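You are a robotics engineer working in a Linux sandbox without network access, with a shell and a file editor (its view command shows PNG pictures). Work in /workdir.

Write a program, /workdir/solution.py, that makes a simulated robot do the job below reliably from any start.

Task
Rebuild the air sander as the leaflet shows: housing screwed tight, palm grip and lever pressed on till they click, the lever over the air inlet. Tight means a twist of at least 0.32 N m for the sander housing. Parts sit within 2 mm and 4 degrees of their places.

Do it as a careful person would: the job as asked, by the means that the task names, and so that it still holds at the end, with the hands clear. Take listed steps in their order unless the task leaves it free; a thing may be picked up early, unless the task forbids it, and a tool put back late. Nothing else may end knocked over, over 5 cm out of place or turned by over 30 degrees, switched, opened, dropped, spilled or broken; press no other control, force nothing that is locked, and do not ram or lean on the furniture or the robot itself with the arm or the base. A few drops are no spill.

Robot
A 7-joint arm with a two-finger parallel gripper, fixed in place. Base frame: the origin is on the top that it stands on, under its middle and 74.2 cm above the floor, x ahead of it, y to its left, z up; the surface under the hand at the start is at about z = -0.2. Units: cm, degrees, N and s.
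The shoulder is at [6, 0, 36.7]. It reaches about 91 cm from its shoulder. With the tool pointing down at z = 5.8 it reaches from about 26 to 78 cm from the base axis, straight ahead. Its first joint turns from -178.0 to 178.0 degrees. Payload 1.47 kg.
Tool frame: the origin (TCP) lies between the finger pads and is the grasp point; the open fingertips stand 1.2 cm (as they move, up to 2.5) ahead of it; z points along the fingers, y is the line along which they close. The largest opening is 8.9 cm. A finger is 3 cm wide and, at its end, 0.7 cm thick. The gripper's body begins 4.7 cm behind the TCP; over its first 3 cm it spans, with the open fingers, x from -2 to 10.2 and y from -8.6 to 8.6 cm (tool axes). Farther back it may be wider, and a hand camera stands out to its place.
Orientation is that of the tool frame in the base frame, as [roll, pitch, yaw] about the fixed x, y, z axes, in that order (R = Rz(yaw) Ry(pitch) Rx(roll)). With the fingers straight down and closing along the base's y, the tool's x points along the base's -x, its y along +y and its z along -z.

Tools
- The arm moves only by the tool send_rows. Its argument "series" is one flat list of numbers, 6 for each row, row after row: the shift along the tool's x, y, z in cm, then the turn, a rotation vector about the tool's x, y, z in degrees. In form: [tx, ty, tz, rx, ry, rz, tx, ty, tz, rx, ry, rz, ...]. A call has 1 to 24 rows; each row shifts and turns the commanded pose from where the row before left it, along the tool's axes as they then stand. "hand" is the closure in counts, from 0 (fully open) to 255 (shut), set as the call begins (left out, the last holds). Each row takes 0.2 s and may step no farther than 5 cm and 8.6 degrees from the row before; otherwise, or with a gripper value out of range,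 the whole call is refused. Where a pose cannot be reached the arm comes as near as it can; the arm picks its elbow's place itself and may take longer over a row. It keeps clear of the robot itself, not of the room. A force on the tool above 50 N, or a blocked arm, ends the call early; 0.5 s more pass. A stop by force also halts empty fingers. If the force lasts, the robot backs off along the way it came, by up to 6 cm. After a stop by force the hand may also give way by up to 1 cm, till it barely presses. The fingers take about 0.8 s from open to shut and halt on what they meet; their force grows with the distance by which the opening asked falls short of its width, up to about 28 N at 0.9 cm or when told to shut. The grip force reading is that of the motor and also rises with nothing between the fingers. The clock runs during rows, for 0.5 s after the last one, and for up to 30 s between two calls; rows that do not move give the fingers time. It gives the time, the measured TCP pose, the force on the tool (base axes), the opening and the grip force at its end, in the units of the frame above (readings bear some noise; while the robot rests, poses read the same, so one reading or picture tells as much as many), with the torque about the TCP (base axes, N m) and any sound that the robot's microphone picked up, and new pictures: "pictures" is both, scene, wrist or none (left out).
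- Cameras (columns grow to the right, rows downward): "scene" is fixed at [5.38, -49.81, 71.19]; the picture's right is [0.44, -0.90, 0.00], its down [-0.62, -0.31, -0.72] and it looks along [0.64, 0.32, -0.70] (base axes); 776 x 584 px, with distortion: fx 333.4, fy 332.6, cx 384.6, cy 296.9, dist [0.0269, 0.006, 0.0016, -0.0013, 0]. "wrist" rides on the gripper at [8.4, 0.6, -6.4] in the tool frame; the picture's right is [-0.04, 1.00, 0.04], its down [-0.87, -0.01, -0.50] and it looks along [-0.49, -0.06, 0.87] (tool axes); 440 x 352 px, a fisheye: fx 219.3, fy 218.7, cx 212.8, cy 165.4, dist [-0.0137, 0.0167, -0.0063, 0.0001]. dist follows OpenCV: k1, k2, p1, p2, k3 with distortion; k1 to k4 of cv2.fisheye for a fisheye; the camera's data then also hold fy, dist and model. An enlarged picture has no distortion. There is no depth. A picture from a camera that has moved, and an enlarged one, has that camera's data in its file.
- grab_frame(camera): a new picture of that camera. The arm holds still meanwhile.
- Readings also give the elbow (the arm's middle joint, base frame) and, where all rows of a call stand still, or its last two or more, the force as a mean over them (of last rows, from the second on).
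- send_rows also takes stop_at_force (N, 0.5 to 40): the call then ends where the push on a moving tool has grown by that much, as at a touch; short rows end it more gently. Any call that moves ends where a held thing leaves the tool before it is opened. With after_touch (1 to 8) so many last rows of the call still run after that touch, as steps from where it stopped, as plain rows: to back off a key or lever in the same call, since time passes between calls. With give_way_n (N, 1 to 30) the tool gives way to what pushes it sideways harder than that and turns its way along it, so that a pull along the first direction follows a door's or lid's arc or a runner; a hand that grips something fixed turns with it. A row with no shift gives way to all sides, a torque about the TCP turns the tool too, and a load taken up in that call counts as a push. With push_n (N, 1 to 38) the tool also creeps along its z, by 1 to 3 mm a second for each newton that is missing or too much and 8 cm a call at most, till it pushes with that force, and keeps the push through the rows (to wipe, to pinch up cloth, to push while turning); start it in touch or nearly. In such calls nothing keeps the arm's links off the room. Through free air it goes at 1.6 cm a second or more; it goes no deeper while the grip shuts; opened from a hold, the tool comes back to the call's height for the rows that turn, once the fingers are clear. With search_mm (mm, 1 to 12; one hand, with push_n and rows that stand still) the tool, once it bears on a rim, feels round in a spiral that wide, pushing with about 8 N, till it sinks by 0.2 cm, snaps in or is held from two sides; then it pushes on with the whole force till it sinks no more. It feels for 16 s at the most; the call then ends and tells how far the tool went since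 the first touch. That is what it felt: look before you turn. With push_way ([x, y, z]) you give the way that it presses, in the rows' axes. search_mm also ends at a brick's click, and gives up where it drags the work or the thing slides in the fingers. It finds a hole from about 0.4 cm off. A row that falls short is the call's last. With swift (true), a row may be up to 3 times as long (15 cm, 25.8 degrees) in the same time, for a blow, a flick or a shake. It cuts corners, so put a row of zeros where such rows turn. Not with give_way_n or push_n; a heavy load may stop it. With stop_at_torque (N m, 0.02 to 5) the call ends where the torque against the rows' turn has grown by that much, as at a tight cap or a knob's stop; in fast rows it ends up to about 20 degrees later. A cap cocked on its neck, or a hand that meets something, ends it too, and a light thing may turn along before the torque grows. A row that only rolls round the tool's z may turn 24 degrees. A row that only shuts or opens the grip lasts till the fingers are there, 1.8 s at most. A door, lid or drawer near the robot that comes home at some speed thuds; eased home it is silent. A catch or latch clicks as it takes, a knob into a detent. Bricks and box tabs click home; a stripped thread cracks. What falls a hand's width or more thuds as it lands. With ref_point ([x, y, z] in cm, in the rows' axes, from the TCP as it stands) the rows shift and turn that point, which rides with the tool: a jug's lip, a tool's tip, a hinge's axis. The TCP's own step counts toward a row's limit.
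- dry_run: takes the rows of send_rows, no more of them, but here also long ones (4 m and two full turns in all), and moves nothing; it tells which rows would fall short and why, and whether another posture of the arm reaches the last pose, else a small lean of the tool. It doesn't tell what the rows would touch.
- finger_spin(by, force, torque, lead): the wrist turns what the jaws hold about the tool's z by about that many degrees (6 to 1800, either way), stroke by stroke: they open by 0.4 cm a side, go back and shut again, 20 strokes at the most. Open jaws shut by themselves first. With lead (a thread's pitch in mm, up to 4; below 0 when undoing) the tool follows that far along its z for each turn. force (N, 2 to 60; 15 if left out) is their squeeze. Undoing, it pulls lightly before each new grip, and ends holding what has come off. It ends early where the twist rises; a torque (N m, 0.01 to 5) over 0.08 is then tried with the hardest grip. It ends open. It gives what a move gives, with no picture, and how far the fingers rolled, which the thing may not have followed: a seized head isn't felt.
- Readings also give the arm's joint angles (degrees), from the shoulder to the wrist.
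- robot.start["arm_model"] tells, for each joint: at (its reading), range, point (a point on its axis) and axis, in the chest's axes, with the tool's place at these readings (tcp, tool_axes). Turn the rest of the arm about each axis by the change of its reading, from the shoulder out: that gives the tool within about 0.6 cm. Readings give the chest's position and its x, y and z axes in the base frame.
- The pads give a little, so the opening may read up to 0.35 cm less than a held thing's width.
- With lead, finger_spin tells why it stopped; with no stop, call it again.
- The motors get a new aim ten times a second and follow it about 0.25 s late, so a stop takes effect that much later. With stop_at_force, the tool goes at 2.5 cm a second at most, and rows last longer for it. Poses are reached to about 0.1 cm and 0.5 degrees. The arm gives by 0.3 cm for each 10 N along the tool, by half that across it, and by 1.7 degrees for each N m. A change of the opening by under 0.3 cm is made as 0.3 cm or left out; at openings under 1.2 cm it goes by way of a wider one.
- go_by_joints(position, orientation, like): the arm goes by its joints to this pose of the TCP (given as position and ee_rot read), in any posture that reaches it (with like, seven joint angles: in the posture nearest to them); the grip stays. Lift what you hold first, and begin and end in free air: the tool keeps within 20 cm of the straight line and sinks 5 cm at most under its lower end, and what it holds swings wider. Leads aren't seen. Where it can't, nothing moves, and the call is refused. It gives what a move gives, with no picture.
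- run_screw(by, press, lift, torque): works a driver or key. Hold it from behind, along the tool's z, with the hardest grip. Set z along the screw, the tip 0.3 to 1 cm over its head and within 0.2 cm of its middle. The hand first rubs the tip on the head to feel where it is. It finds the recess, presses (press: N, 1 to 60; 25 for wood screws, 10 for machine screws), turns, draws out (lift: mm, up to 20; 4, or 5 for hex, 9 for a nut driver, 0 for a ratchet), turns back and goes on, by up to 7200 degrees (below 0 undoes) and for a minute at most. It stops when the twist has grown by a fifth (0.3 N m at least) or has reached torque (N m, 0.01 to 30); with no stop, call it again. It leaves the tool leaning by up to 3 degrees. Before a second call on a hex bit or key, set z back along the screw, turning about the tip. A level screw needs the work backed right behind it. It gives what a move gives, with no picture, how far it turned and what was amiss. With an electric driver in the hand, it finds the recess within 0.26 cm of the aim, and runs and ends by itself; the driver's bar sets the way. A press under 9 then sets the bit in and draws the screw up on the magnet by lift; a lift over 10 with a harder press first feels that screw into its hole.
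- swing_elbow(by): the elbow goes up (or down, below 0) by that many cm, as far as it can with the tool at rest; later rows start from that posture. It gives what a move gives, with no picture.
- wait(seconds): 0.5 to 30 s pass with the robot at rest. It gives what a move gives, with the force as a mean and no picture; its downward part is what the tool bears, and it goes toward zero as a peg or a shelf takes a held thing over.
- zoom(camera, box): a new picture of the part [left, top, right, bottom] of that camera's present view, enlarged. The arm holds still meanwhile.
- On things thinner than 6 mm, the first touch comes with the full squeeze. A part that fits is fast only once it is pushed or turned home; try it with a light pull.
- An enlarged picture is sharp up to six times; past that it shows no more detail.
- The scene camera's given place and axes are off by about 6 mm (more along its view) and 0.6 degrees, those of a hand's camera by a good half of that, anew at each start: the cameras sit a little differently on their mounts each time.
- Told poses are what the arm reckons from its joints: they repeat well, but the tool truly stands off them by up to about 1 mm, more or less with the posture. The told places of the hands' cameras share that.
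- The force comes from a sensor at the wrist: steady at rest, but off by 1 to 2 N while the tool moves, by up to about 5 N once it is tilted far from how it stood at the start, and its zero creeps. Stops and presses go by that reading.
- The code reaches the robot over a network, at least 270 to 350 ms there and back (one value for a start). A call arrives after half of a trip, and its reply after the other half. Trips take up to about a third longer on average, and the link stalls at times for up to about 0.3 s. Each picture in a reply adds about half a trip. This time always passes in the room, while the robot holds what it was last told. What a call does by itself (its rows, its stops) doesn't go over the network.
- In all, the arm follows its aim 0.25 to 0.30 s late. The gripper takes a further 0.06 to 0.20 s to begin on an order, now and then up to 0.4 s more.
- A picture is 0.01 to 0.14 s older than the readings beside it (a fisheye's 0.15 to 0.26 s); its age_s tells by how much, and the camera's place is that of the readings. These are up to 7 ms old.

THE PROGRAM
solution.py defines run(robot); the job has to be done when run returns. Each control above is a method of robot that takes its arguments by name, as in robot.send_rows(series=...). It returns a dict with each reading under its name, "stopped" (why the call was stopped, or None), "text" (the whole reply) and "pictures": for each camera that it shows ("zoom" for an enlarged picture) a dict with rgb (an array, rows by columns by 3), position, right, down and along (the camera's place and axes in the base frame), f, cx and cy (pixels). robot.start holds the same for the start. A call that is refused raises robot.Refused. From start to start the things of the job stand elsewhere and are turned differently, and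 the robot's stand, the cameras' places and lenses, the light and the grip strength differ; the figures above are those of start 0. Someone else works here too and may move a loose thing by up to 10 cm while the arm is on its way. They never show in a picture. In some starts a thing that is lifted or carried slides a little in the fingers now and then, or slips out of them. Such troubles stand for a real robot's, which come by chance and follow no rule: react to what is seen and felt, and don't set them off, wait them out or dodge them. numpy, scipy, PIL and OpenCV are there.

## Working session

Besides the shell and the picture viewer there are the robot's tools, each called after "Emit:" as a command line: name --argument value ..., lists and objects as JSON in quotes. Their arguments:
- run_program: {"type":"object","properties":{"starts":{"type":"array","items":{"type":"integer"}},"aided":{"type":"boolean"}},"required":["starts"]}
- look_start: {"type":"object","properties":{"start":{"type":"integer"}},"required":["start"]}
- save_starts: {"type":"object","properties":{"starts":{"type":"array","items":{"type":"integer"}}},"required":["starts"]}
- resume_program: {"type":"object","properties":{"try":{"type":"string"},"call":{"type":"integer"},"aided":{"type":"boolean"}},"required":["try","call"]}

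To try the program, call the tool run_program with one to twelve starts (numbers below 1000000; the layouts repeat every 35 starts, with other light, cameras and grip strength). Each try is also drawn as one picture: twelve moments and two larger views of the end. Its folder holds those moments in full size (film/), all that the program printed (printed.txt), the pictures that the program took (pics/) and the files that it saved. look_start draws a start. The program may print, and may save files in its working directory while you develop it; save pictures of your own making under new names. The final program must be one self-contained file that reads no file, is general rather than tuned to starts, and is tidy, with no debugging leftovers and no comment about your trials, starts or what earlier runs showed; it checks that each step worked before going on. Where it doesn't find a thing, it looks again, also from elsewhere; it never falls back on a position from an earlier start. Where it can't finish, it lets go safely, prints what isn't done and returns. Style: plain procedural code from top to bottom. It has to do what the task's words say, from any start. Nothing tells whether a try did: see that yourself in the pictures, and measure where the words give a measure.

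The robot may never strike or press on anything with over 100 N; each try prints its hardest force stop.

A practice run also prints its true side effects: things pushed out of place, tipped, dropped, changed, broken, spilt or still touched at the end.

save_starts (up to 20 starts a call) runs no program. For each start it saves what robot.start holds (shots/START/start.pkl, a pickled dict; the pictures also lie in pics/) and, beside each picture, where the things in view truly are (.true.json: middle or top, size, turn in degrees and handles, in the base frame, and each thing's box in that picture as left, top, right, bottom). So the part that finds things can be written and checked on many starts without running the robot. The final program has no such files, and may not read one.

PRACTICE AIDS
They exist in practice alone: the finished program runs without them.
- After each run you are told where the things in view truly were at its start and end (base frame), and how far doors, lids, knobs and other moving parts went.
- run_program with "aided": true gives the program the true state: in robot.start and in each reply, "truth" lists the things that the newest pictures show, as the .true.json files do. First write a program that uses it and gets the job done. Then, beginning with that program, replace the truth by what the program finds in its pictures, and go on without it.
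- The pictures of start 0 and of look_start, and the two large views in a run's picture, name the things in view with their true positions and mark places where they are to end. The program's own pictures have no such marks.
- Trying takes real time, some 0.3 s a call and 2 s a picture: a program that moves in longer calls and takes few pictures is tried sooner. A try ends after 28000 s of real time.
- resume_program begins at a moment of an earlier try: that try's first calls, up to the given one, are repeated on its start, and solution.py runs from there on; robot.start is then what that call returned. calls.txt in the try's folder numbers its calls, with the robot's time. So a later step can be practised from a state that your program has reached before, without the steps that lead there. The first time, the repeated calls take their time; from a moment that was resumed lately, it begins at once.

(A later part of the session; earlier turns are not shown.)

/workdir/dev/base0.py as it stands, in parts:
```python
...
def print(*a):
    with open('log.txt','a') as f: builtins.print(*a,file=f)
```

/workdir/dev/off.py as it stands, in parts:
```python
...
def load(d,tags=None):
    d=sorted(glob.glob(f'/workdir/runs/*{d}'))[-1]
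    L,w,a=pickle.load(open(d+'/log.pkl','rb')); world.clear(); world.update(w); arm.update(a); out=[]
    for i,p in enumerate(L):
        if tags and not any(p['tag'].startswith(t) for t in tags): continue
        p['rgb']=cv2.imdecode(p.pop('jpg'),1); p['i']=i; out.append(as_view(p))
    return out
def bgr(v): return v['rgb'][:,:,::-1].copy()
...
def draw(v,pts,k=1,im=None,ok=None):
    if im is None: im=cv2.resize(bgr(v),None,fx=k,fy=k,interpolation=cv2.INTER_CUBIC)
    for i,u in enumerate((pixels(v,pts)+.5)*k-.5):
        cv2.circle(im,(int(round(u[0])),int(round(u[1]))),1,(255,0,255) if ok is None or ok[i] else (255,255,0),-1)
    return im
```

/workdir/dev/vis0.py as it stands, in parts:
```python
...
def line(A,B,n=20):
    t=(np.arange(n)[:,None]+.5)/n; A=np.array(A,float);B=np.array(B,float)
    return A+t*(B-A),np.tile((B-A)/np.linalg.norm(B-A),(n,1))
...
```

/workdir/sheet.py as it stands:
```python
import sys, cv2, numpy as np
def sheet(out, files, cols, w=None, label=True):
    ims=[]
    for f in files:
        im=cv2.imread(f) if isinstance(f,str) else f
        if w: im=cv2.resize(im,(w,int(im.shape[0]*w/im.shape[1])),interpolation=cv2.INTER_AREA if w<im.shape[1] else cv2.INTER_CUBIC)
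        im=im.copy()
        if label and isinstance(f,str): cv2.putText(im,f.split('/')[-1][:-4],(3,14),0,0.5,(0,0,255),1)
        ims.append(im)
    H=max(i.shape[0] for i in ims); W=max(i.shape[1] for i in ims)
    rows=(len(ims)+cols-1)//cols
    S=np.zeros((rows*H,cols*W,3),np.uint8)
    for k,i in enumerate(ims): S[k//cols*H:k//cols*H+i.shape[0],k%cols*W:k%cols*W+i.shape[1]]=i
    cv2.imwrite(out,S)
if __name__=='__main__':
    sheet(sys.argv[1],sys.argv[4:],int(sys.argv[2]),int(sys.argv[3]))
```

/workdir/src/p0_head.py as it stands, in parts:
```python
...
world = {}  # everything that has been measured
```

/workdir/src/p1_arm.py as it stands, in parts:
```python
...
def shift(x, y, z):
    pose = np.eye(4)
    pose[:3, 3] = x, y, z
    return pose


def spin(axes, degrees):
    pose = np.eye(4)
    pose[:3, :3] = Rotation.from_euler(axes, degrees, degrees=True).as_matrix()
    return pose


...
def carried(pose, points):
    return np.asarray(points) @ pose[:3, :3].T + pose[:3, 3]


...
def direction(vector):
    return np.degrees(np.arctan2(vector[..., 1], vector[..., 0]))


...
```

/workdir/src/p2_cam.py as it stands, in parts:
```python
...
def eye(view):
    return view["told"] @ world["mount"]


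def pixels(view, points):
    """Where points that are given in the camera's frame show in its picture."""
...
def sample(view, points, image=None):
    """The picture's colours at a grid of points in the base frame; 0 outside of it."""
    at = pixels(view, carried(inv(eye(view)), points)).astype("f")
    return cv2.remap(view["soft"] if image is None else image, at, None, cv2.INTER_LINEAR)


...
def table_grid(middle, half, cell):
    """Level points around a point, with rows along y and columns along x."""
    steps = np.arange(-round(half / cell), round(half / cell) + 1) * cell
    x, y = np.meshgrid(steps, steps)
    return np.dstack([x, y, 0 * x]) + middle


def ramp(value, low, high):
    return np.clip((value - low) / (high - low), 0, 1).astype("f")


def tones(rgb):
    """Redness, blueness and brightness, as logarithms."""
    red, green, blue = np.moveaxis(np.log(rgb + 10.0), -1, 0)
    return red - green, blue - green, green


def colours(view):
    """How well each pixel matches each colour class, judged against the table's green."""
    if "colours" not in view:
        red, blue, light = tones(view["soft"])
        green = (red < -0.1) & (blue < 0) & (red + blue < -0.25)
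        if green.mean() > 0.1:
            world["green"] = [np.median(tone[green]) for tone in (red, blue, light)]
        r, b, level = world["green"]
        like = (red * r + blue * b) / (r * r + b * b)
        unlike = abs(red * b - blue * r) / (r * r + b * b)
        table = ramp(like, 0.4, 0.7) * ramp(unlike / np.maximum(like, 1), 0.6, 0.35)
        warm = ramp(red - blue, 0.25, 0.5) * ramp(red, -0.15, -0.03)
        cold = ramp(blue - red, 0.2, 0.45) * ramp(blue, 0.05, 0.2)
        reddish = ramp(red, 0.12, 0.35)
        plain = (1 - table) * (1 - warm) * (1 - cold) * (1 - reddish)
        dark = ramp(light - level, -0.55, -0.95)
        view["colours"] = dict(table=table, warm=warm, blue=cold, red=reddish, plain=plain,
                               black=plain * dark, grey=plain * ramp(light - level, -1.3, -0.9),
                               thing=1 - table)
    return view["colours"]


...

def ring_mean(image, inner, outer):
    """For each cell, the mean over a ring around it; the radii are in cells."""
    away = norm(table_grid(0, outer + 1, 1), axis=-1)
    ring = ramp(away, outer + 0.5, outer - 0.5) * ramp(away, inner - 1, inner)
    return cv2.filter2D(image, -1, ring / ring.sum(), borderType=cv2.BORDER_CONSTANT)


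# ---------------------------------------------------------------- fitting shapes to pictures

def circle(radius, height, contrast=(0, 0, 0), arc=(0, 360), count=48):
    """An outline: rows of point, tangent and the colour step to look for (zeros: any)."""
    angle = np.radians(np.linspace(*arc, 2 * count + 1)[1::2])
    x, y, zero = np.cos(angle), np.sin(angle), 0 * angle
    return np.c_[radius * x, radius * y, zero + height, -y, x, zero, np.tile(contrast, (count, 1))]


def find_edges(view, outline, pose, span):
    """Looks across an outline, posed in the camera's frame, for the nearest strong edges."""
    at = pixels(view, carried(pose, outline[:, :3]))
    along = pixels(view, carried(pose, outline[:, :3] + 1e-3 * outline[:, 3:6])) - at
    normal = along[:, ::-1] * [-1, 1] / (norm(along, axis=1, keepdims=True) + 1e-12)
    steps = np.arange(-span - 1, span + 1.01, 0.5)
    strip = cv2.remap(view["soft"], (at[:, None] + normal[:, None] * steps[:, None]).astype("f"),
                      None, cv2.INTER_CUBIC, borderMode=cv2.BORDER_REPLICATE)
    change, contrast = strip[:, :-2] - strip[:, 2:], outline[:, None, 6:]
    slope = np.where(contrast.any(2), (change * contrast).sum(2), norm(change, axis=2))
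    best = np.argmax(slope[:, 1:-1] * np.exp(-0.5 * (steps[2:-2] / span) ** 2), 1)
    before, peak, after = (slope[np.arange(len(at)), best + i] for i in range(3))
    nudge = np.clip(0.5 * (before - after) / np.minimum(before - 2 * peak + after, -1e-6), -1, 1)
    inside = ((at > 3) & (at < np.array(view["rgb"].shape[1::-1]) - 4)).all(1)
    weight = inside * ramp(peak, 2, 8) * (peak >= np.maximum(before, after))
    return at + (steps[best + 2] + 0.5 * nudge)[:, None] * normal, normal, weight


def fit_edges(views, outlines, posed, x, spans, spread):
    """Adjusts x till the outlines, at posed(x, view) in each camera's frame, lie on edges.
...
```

View /workdir/v/a.png

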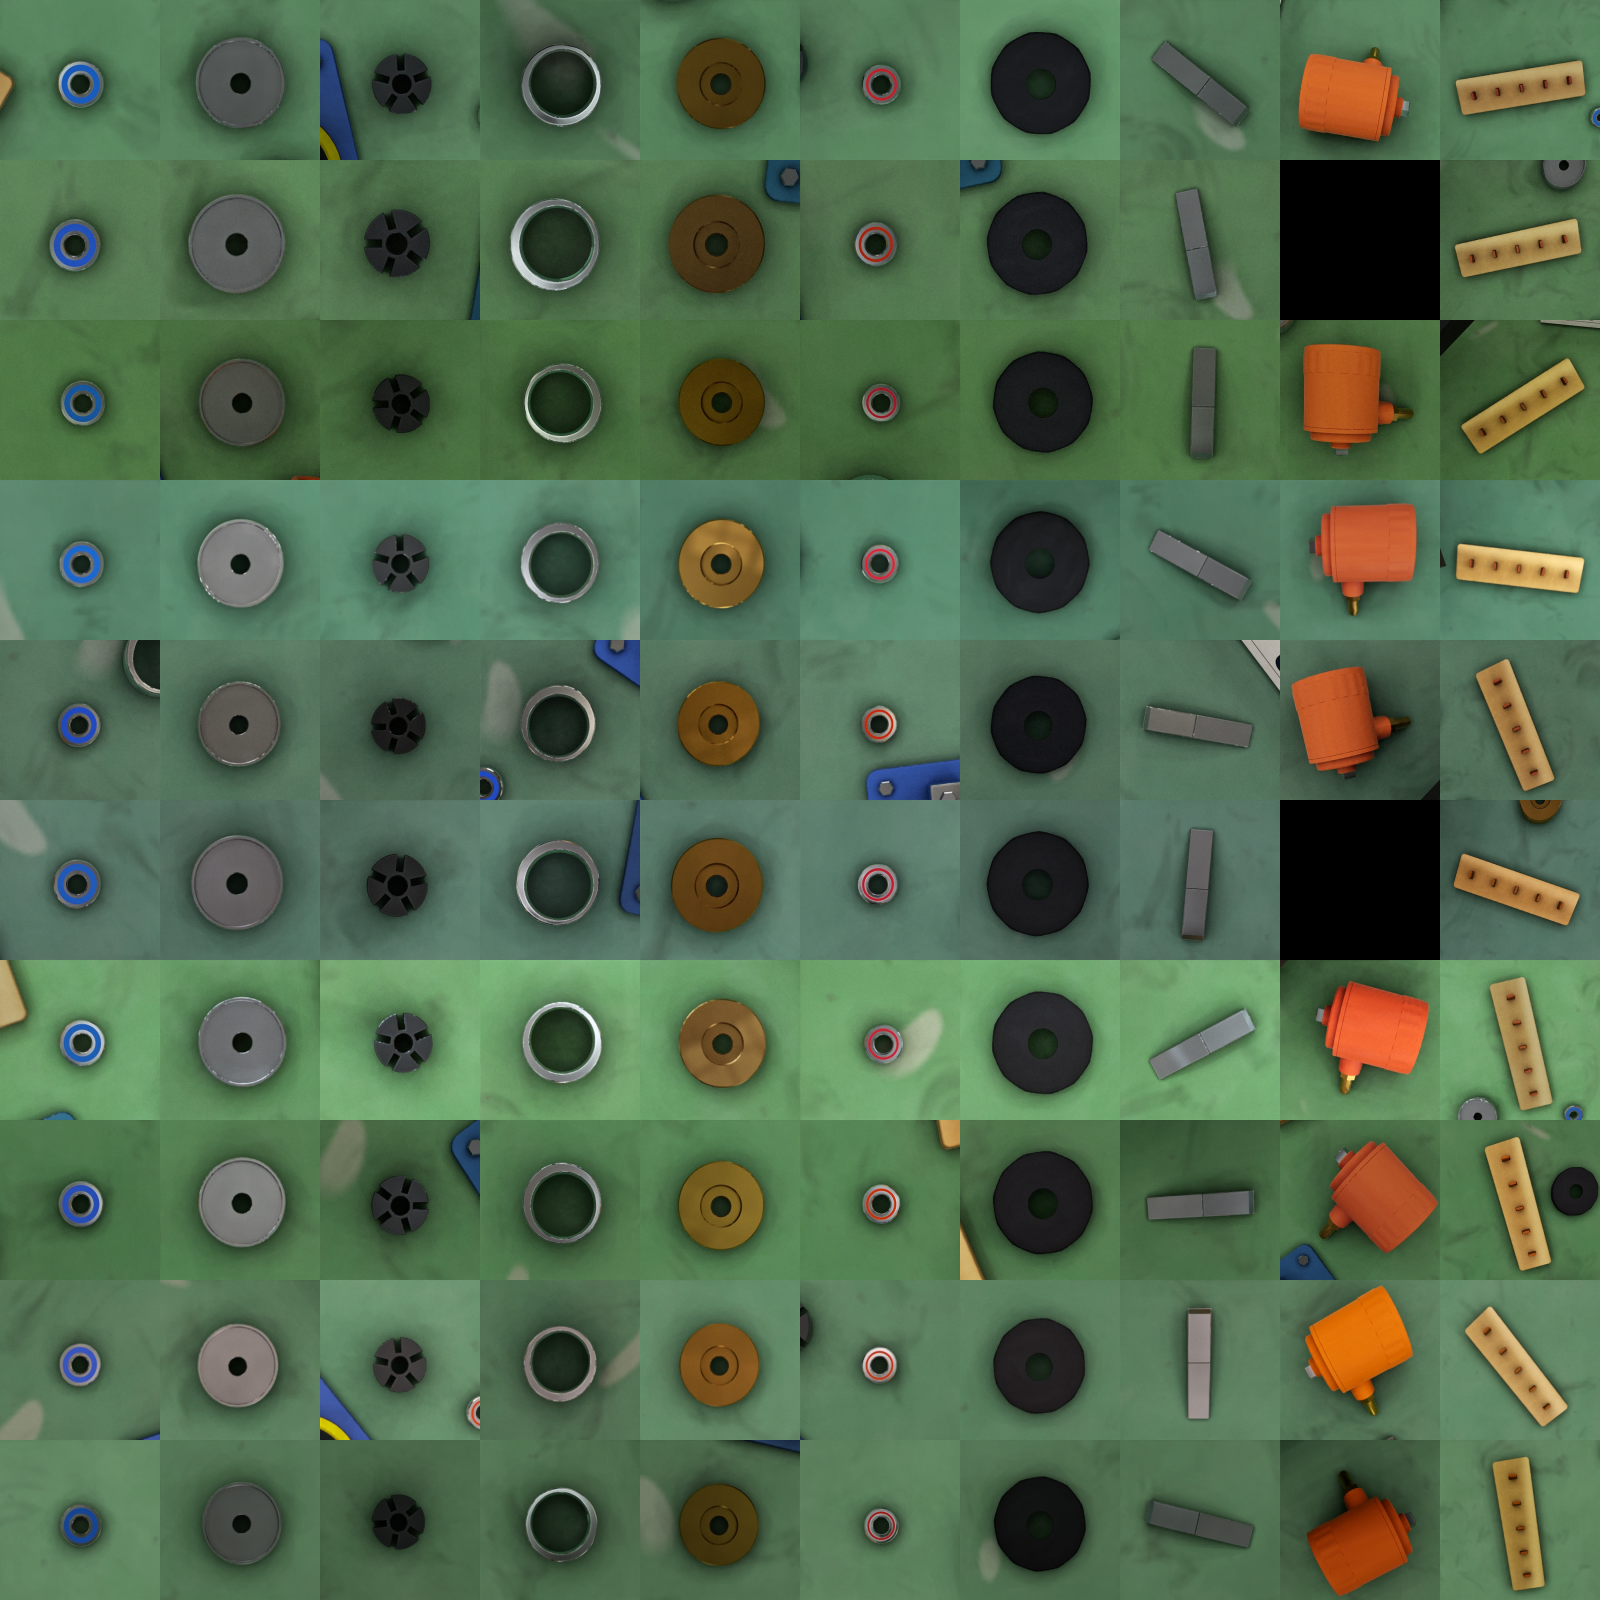

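```bash
cd /workdir && cat > dev/t14.py <<'E'
exec(open('dev/off.py').read())
R={'large bearing':.85,'small bearing':.75,'lower end plate':1.5,'slotted rotor':1.2,'motor cylinder':1.9,'upper end plate':1.7,'palm grip':1.8,'throttle lever':.4,'sander housing':1,'vane holder':1.3}
print(list(R))
for d in [105,116,140,144,150,152,154,157,159,166,167,170,171]:
    L=load(f'start{d}',['survey']); s=world['scale']
    S={}; G=[]
    for v in L:
        if v.get('model')=='fisheye': continue
        colours(v); G.append(world['green'])
        for t in v['truth']:
            if t['name'] in R:
                p=circle(R[t['name']]*s,t['foot_top_z'][1])[:,:3]+[*t['centre'][:2],0]
                c=sample(v,p[None])[0]
                if (c.sum(1)>0).all(): S.setdefault(t['name'],[]).append(np.median(tones(c),1)-[0,0,world['green'][2]])
    f=lambda a:' '.join(f'{int(round(x*100)):4d}' for x in a)
    print(d,f(np.median(G,0)[:2]),'|',' |'.join(f(np.median(S[n],0)) if n in S else ' '*14 for n in R))
E
python3 dev/t14.py
```

```text
['large bearing', 'small bearing', 'lower end plate', 'slotted rotor', 'motor cylinder', 'upper end plate', 'palm grip', 'throttle lever', 'sander housing', 'vane holder']
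105  -36  -34 |  -39  -37  -36 | -34  -33  -40 |  -9   -3  -27 | -25  -21  -98 | -37  -34  -58 |  15  -75  -65 | -21   -8 -138 | -32  -29  -36 |  56  -55  -44 |  14  -32    1
116  -35  -25 |  -22   19  -15 |  28    0  -34 |   1    1  -20 | -13   -7  -83 | -14  -11  -16 |  25  -92  -59 |   1    7 -128 |   0    3  -17 |  58 -105  -24 |  24  -35   14
140  -36  -30 |  -54   48  -39 |  33    0  -34 |  -5   -2  -33 |  -9   -1 -108 | -10   -8  -26 |  24  -90  -76 |  -6    7 -150 |  -7   -1  -28 |  68  -80  -28 |  23  -50   -3
144  -32  -36 |  -24   36  -28 |  30   -8  -48 |  -3   -1  -33 | -10   -5 -103 | -12  -10  -20 |  26  -65  -66 |  -4    8 -132 |  -5   -1  -27 |  59  -55  -13 |  20  -54   14
150  -31  -32 |  -22   43  -36 |  20  -12  -15 |   6    0   37 |  -1   -5  -67 |  -2  -10  -16 |  28 -136  -17 |   6   -1 -127 |   6   -1   15 |  89  -76  -22 |  32  -64   19
152  -37  -48 |  -69   45  -36 |  55   -4  -72 |  -4  -11  -33 | -11  -11 -124 | -11  -17  -22 |  27 -138  -73 |  -7    2 -130 |  -6   -9  -46 |  67  -89  -30 |  23  -77   12
154  -37  -19 |  -40   47  -33 |  44   -2  -47 |   1    0    3 |  -7   -2  -85 |  -3   -2   -5 |  28  -72  -21 |  -1    6 -128 |  -2    2   -9 |  65  -51  -25 |  22  -56   18
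157  -28  -20 |  -35   69  -46 |  57  -11  -61 |   4   -7  -26 |  -3   -3 -110 |  -3   -5  -22 |  38 -104  -69 |  -2    9 -134 |   1   -5  -27 |  77  -69  -41 |  28  -56    8
159  -28  -13 |  -50   53  -39 |  46    5  -49 |   3    1  -24 |  -2   -1 -113 |  -3   -3  -21 |  37  -88  -65 |   0    7 -129 |   3    2  -26 |  68 -151  -29 |  34  -61    7
166  -35  -36 |  -47   46  -54 |  35   -2  -48 |  -2    1  -31 |  -7    0  -97 |  -5   -4   -4 |  29  -58  -54 |   0    4 -133 |  -4    2  -29 |  72  -58  -30 |  17  -49  -15
167  -37  -40 |  -33   60  -44 |  38  -17  -44 |   0   -2   -1 |  -4    0  -83 |  -6  -11  -25 |  22  -94  -32 |   4    4 -135 |  -1   -1  -20 |  56  -55  -35 |  26  -62   11
170  -30  -26 |  -11   51  -30 |  31  -10  -19 |   7   -2    4 |   2   -3  -82 |   3   -6    3 |  38  -90  -56 |   7    4 -127 |   5   -1    9 |   9  -52  -12 |  22  -49    8
171  -31  -30 |  -42   48  -65 |  42  -10  -73 |  -5   -6  -41 |  -9   -7 -114 |  -8  -14  -23 |  22 -103  -80 |  -1    0 -160 |  -7   -6  -33 |  92 -136  -72 |  23  -72   -8
```

```bash
cd /workdir && python3 - <<'E'
import re
s=open('src/p2_cam.py').read()
a=s.index('        warm = ramp(red - blue'); b=s.index('    return view["colours"]')
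s=s[:a]+'''        warm = ramp(red - blue, 0.25, 0.5) * ramp(red, -0.15, -0.03)
        cold = ramp(blue - red, 0.2, 0.4) * ramp(blue, 0, 0.15)
        plain = (1 - table) * (1 - warm) * (1 - cold)
        dark = ramp(light - level, -0.5, -0.75)
        view["colours"] = dict(
            table=table, warm=warm, blue=cold, black=plain * dark, grey=plain * (1 - dark),
            red=ramp(red, 0.05, 0.3) * ramp(blue, -0.45, -0.25), orange=warm * ramp(red, 0.3, 0.45),
            brown=ramp(red, 0.3, 0.45) * dark)
'''+s[b:]
a=s.index('def ring_mean'); b=s.index('# ---------------------------------------------------------------- fitting')
s=s[:a]+'''def outside(shapes, x, y):
    """How far points lie outside of rings (inner, outer) and boxes (left, right, near, far)."""
    away = np.hypot(x, y)
    return np.min([np.maximum(s[0] - away, away - s[1]) if len(s) == 2
                   else np.max([s[0] - x, x - s[1], s[2] - y, y - s[3]], 0) for s in shapes], 0)


def mean_over(image, kernel):
    return cv2.filter2D(image, -1, kernel / kernel.sum(), borderType=cv2.BORDER_CONSTANT)


def best_match(view, grid, colour, shapes, headings, allowed=1):
    """The score and the pose of the place on a grid where a coloured shape shows best."""
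    cell = grid[0, 1, 0] - grid[0, 0, 0]
    match, other, table = (sample(view, grid, image) for image in (
        colours(view)[colour], 1 - colours(view)[colour], colours(view)["table"]))
    size = max(np.hypot(s[1], max(np.abs(s[2:]), default=0)) for s in np.abs(shapes)) + 1.6
    around = table_grid(0, size, cell / world["scale"])
    best = 0.0, None
    for heading in headings:
        away = outside(shapes, *np.moveaxis(carried(spin("z", -heading), around), -1, 0)[:2])
        score = mean_over(match, ramp(away, cell / 2, -cell / 2)) * allowed
        score *= mean_over(other, abs(away - 0.35) < 0.25) ** 2
        score *= ramp(mean_over(table, abs(away - 1.2) < 0.3), -0.3, 0.7)
        if score.max() > best[0]:
            best = score.max(), shift(*grid.reshape(-1, 3)[score.argmax()]) @ spin("z", heading)
    return best


'''+s[b:]
s=s.replace("size = max(np.hypot(s[1], max(np.abs(s[2:]), default=0)) for s in np.abs(shapes)) + 1.6","size = 1.2 * abs(np.hstack(shapes)).max() + 1.6")
open('src/p2_cam.py','w').write(s)
E
cat > dev/t15.py <<'E'
exec(open('dev/off.py').read())
import time
LK={'large bearing':('blue',.84,[(.69,1.0)],[0]),'small bearing':('red',.84,[(.68,.82)],[0]),'lower end plate':('grey',1.3,[(.51,2.32)],[0]),
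'slotted rotor':('black',1.2,[(0,1.53)],[0]),'motor cylinder':('grey',1.86,[(1.78,2.05)],[0]),'upper end plate':('warm',1,[(.51,2.32)],[0]),'palm grip':('black',.8,[(.79,2.69)],[0]),
'throttle lever':('grey',.7,[(-3.4,3.4,-.7,.7)],range(0,180,10)),'sander housing':('orange',2.7,[(-3.3,2.5,-2.7,2.7),(2.5,3.2,-2.2,2.2)],range(0,360,15)),'vane holder':('warm',1,[(-7.42,7.42,-2.04,2.04)],range(0,180,6))}
print(list(LK))
for d in [116,140,144,152,154,157,159,166,167,170,171]:
    L=load(f'start{d}',['survey']); V=[v for v in L if v.get('model')!='fisheye']
    T={t['name']:t for v in L for t in v['truth']}; out=[]; t0=time.time()
    for n,(c,h,sh,H) in LK.items():
        good=bad=0
        for v in V:
            E=eye(v); ray=E[:3,:3]@[(220-v['cx'])/v['f'],(220-v['cy'])/v['f'],1]; z=world['table']+h*world['scale']; m=E[:3,3]+ray*(z-E[2,3])/ray[2]
            g=table_grid(m,24,.125 if len(H)==1 else .2)
            ok=norm((g-world['foot'])[...,:2],axis=-1)>5
            near=norm(g[...,:2]-T[n]['centre'][:2],axis=-1)<3.5 if n in T else ok*0>1
            good=max(good,best_match(v,g,c,sh,H,near)[0]); bad=max(bad,best_match(v,g,c,sh,H,ok&~near)[0])
        out.append(f'{good:.2f}/{bad:.2f}')
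    print(d,' '.join(out),round(time.time()-t0,1))
E
python3 dev/t15.py
```

```text
['large bearing', 'small bearing', 'lower end plate', 'slotted rotor', 'motor cylinder', 'upper end plate', 'palm grip', 'throttle lever', 'sander housing', 'vane holder']Traceback (most recent call last):
  File "/workdir/dev/t15.py", line 15, in <module>
    ok=norm((g-world['foot'])[...,:2],axis=-1)>5
               ~~~~~^^^^^^^^
KeyError: 'foot'
```

```bash
cd /workdir && sed -i 's/\[116,140/[140/' dev/t15.py && python3 dev/t15.py
```

```text
['large bearing', 'small bearing', 'lower end plate', 'slotted rotor', 'motor cylinder', 'upper end plate', 'palm grip', 'throttle lever', 'sander housing', 'vane holder']
140 0.84/0.24 0.87/0.19 0.95/0.38 0.88/0.30 0.71/0.23 0.95/0.39 0.90/0.23 0.83/0.49 0.67/0.36 0.82/0.55 11.6
144 0.95/0.21 0.86/0.17 0.95/0.34 0.87/0.29 0.83/0.22 0.95/0.39 0.91/0.24 0.75/0.49 0.54/0.39 0.89/0.57 11.8
152 0.89/0.22 0.84/0.12 0.92/0.29 0.79/0.29 0.83/0.22 0.94/0.38 0.91/0.23 0.93/0.47 0.61/0.36 0.93/0.59 11.3
154 0.82/0.20 0.73/0.23 0.94/0.48 0.84/0.29 0.80/0.26 0.93/0.38 0.87/0.23 0.89/0.56 0.53/0.35 0.83/0.54 11.3
157 0.90/0.20 0.75/0.16 0.96/0.43 0.82/0.30 0.85/0.25 0.87/0.38 0.91/0.24 0.88/0.52 0.58/0.35 0.85/0.55 11.5
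159 0.87/0.21 0.86/0.21 0.95/0.46 0.85/0.28 0.85/0.25 0.96/0.38 0.93/0.23 0.84/0.51 0.62/0.42 0.90/0.59 11.5
166 0.92/0.21 0.79/0.24 0.96/0.45 0.86/0.29 0.82/0.29 0.91/0.40 0.89/0.24 0.93/0.53 0.59/0.36 0.90/0.57 11.4
167 0.87/0.20 0.86/0.19 0.94/0.44 0.90/0.28 0.88/0.24 0.96/0.37 0.92/0.24 0.86/0.52 0.64/0.37 0.86/0.54 11.2
170 0.88/0.20 0.73/0.20 0.89/0.43 0.88/0.28 0.74/0.25 0.88/0.38 0.91/0.23 0.16/0.54 0.38/0.30 0.75/0.51 9.5
171 0.80/0.21 0.81/0.12 0.93/0.33 0.80/0.30 0.87/0.25 0.92/0.38 0.88/0.23 0.91/0.40 0.66/0.40 0.81/0.55 11.5
```

```bash
cd /workdir && cat > dev/t13.py <<'E'
exec(open('dev/off.py').read())
N=['large bearing','lower end plate','slotted rotor','motor cylinder','upper end plate','small bearing','palm grip','throttle lever']
ims=[]
for d in [140,152,154,159,171]:
    L=load(f'start{d}',['near'])
    D={v['tag'][5:]:v for v in L}
    for n in N: ims.append(bgr(D[n]) if n in D else np.zeros((440,440,3),'u1'))
sheet('v/a.png',ims,8,220)
print(L[0]['truth'][0])
E
python3 dev/t13.py
```

```text
{'name': 'large bearing', 'centre': [43.2, -18.1, 0.1], 'size': [2.4, 2.4, 0.8], 'yaw': 3.0, 'tilt': 0, 'foot_top_z': [-0.3, 0.6]}
```

View /workdir/v/a.png

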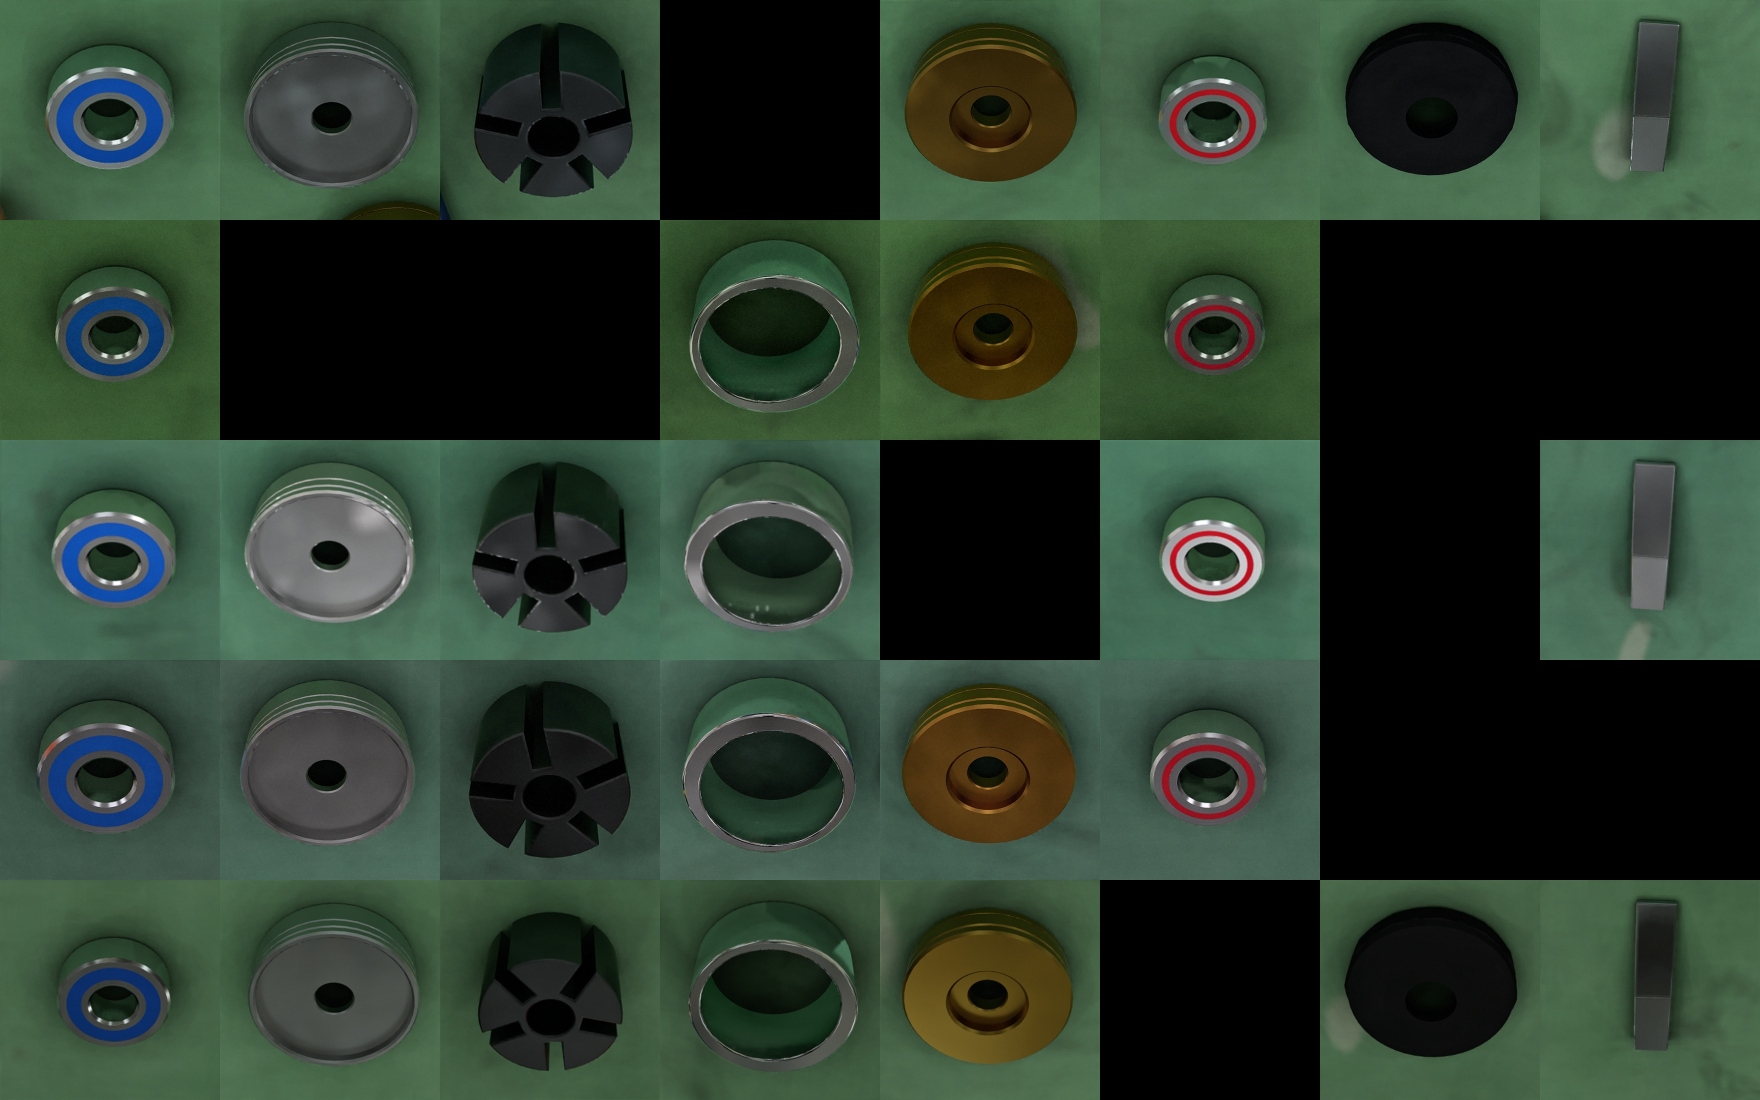

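```bash
cd /workdir && python3 - <<'E'
s=open('src/p2_cam.py').read()
s=s.replace("""    weight = inside * ramp(peak, 2, 8) * (peak >= np.maximum(before, after))
""","""    strength = peak / np.sqrt(strip.mean((1, 2)).clip(0) + 5)
    weight = inside * ramp(strength, 0.2, 0.7) * (peak >= np.maximum(before, after))
""")
s=s.replace('''def find_edges(''','''def line(start, end, contrast=(0, 0, 0), count=8):
    """A straight outline; the colour step is from its right side to its left."""
    points = np.linspace(start, end, count + 2)[1:-1]
    return np.c_[points, np.tile([*np.subtract(end, start), *contrast], (count, 1))]


def find_edges(''')
open('src/p2_cam.py','w').write(s)
E
cat > dev/t16.py <<'E'
exec(open('dev/off.py').read())
ANY=(0,0,0);DARK=(-.5,-.5,-.5);BLUE=(-.7,0,.7);RED=(.8,-.5,-.3);GOLD=(1,-.7,-.3);GREY=(1,-1.6,1);LIGHT=(.5,.5,.5)
neg=lambda c:tuple(-np.array(c))
M={'large bearing':[(1.0,.844,BLUE,0,360),(.69,.844,neg(BLUE),0,360)],
'small bearing':[(.81,.844,RED,0,360),(.69,.844,neg(RED),0,360)],
'lower end plate':[(.51,1.2,DARK,0,360),(2.32,1.46,GREY,0,360)],
'upper end plate':[(2.32,1.2,GOLD,70,290),(.53,.62,neg(GOLD),0,360),(1.1,1.2,ANY,-70,70),(2.32,0,DARK,-60,60)],
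'palm grip':[(2.69,1.2,DARK,80,280),(.79,1.2,ANY,0,360),(2.69,0,DARK,-60,60)],
'slotted rotor':[(1.527,1.82,DARK,80,280),(.5,1.82,DARK,0,360),(1.527,0,DARK,-60,60)],
'motor cylinder':[(2.09,1.86,GREY,0,360)]}
D={n:[] for n in M}
for d in [140,144,152,154,157,159,166,167,170,171]:
    for v in load(f'start{d}',['near']):
        n=v['tag'][5:]; t=[t for t in v['truth'] if t['name']==n]
        if n in M and t: v['E']=eye(v); v['s']=world['scale']; v['c']=np.r_[t[0]['centre'][:2],world['table']]; D[n].append(v)
ims=[]
for n,m in M.items():
    m=[list(c) for c in m]; V=D[n]; X=[v['c'][:2].copy() for v in V]
    def ol(v,m):
        a=direction(v['E'][:3,3]-v['c']); return np.vstack([circle(r,h,c,(a+a0,a+a1)) for r,h,c,a0,a1 in m])
    ps=lambda x,v: inv(v['E'])@shift(*x,v['c'][2])@np.diag([v['s']]*3+[1])
    for it in range(3):
        F=[]
        for i,v in enumerate(V): X[i],f=fit_edges([v],[ol(v,m)],ps,X[i],(12,6,3),1); F.append(f)
        Ed=[find_edges(v,ol(v,m),ps(x,v),6 if it==0 else 3) for v,x in zip(V,X)]
        def mm(p): return [[p[2*i],p[2*i+1] if i else c[1],*c[2:]] for i,c in enumerate(m)]
        k=2*len(m)
        def res(p): return np.concatenate([((pixels(v,carried(ps(p[k+2*i:k+2*i+2],v),ol(v,mm(p))[:,:3]))-e[0])*e[1]).sum(1)*e[2] for i,(v,e) in enumerate(zip(V,Ed))])
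        p=least_squares(res,np.r_[np.ravel([c[:2] for c in m]),np.ravel(X)],loss='cauchy').x; m=mm(p); X=list(p[k:].reshape(-1,2))
    print(n,np.array([c[:2] for c in m]).ravel(),'found',np.mean(F,0).reshape(len(m),-1).mean(1),'err',np.round([norm(x-v['c'][:2]) for x,v in zip(X,V)],2))
    for i in (0,-1): ims.append(draw(V[i],carried(ps(X[i],V[i]),ol(V[i],m)[:,:3]),ok=F[i]))
sheet('v/a.png',ims,5,330)
E
python3 dev/t16.py
```

```text
large bearing [0.997 0.844 0.69  0.845] found [0.907 0.88 ] err [0.1  0.07 0.06 0.04 0.02 0.06 0.1  0.02 0.15]
small bearing [0.811 0.844 0.69  0.844] found [0.912 0.907] err [0.06 0.13 0.04 0.04 0.01 0.02 0.09 0.13 0.04]
lower end plate [0.527 1.2   2.313 1.46 ] found [0.87  0.773] err [0.14 0.12 0.04 0.03 0.05 0.17 0.1  0.1 ]
upper end plate [2.305 1.2   0.527 0.865 1.137 1.356 2.315 0.099] found [0.778 0.806 0.866 0.792] err [0.13 0.17 0.05 0.14 0.04 0.07 0.19 0.06 0.12]
palm grip [ 2.641  1.2    0.805  1.071  2.731 -0.113] found [0.068 0.812 0.771] err [     0.06      0.21      0.13 110543.86      0.18      0.17      0.24]
slotted rotor [1.522 1.82  0.502 1.808 1.527 0.025] found [0.766 0.741 0.856] err [0.1  0.12 0.06 0.08 0.03 0.07 0.1  0.06 0.08]
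motor cylinder [2.053 1.86 ] found [0.734] err [0.18 0.04 0.05 0.08 0.12 0.09 0.19 0.06 0.08]
```

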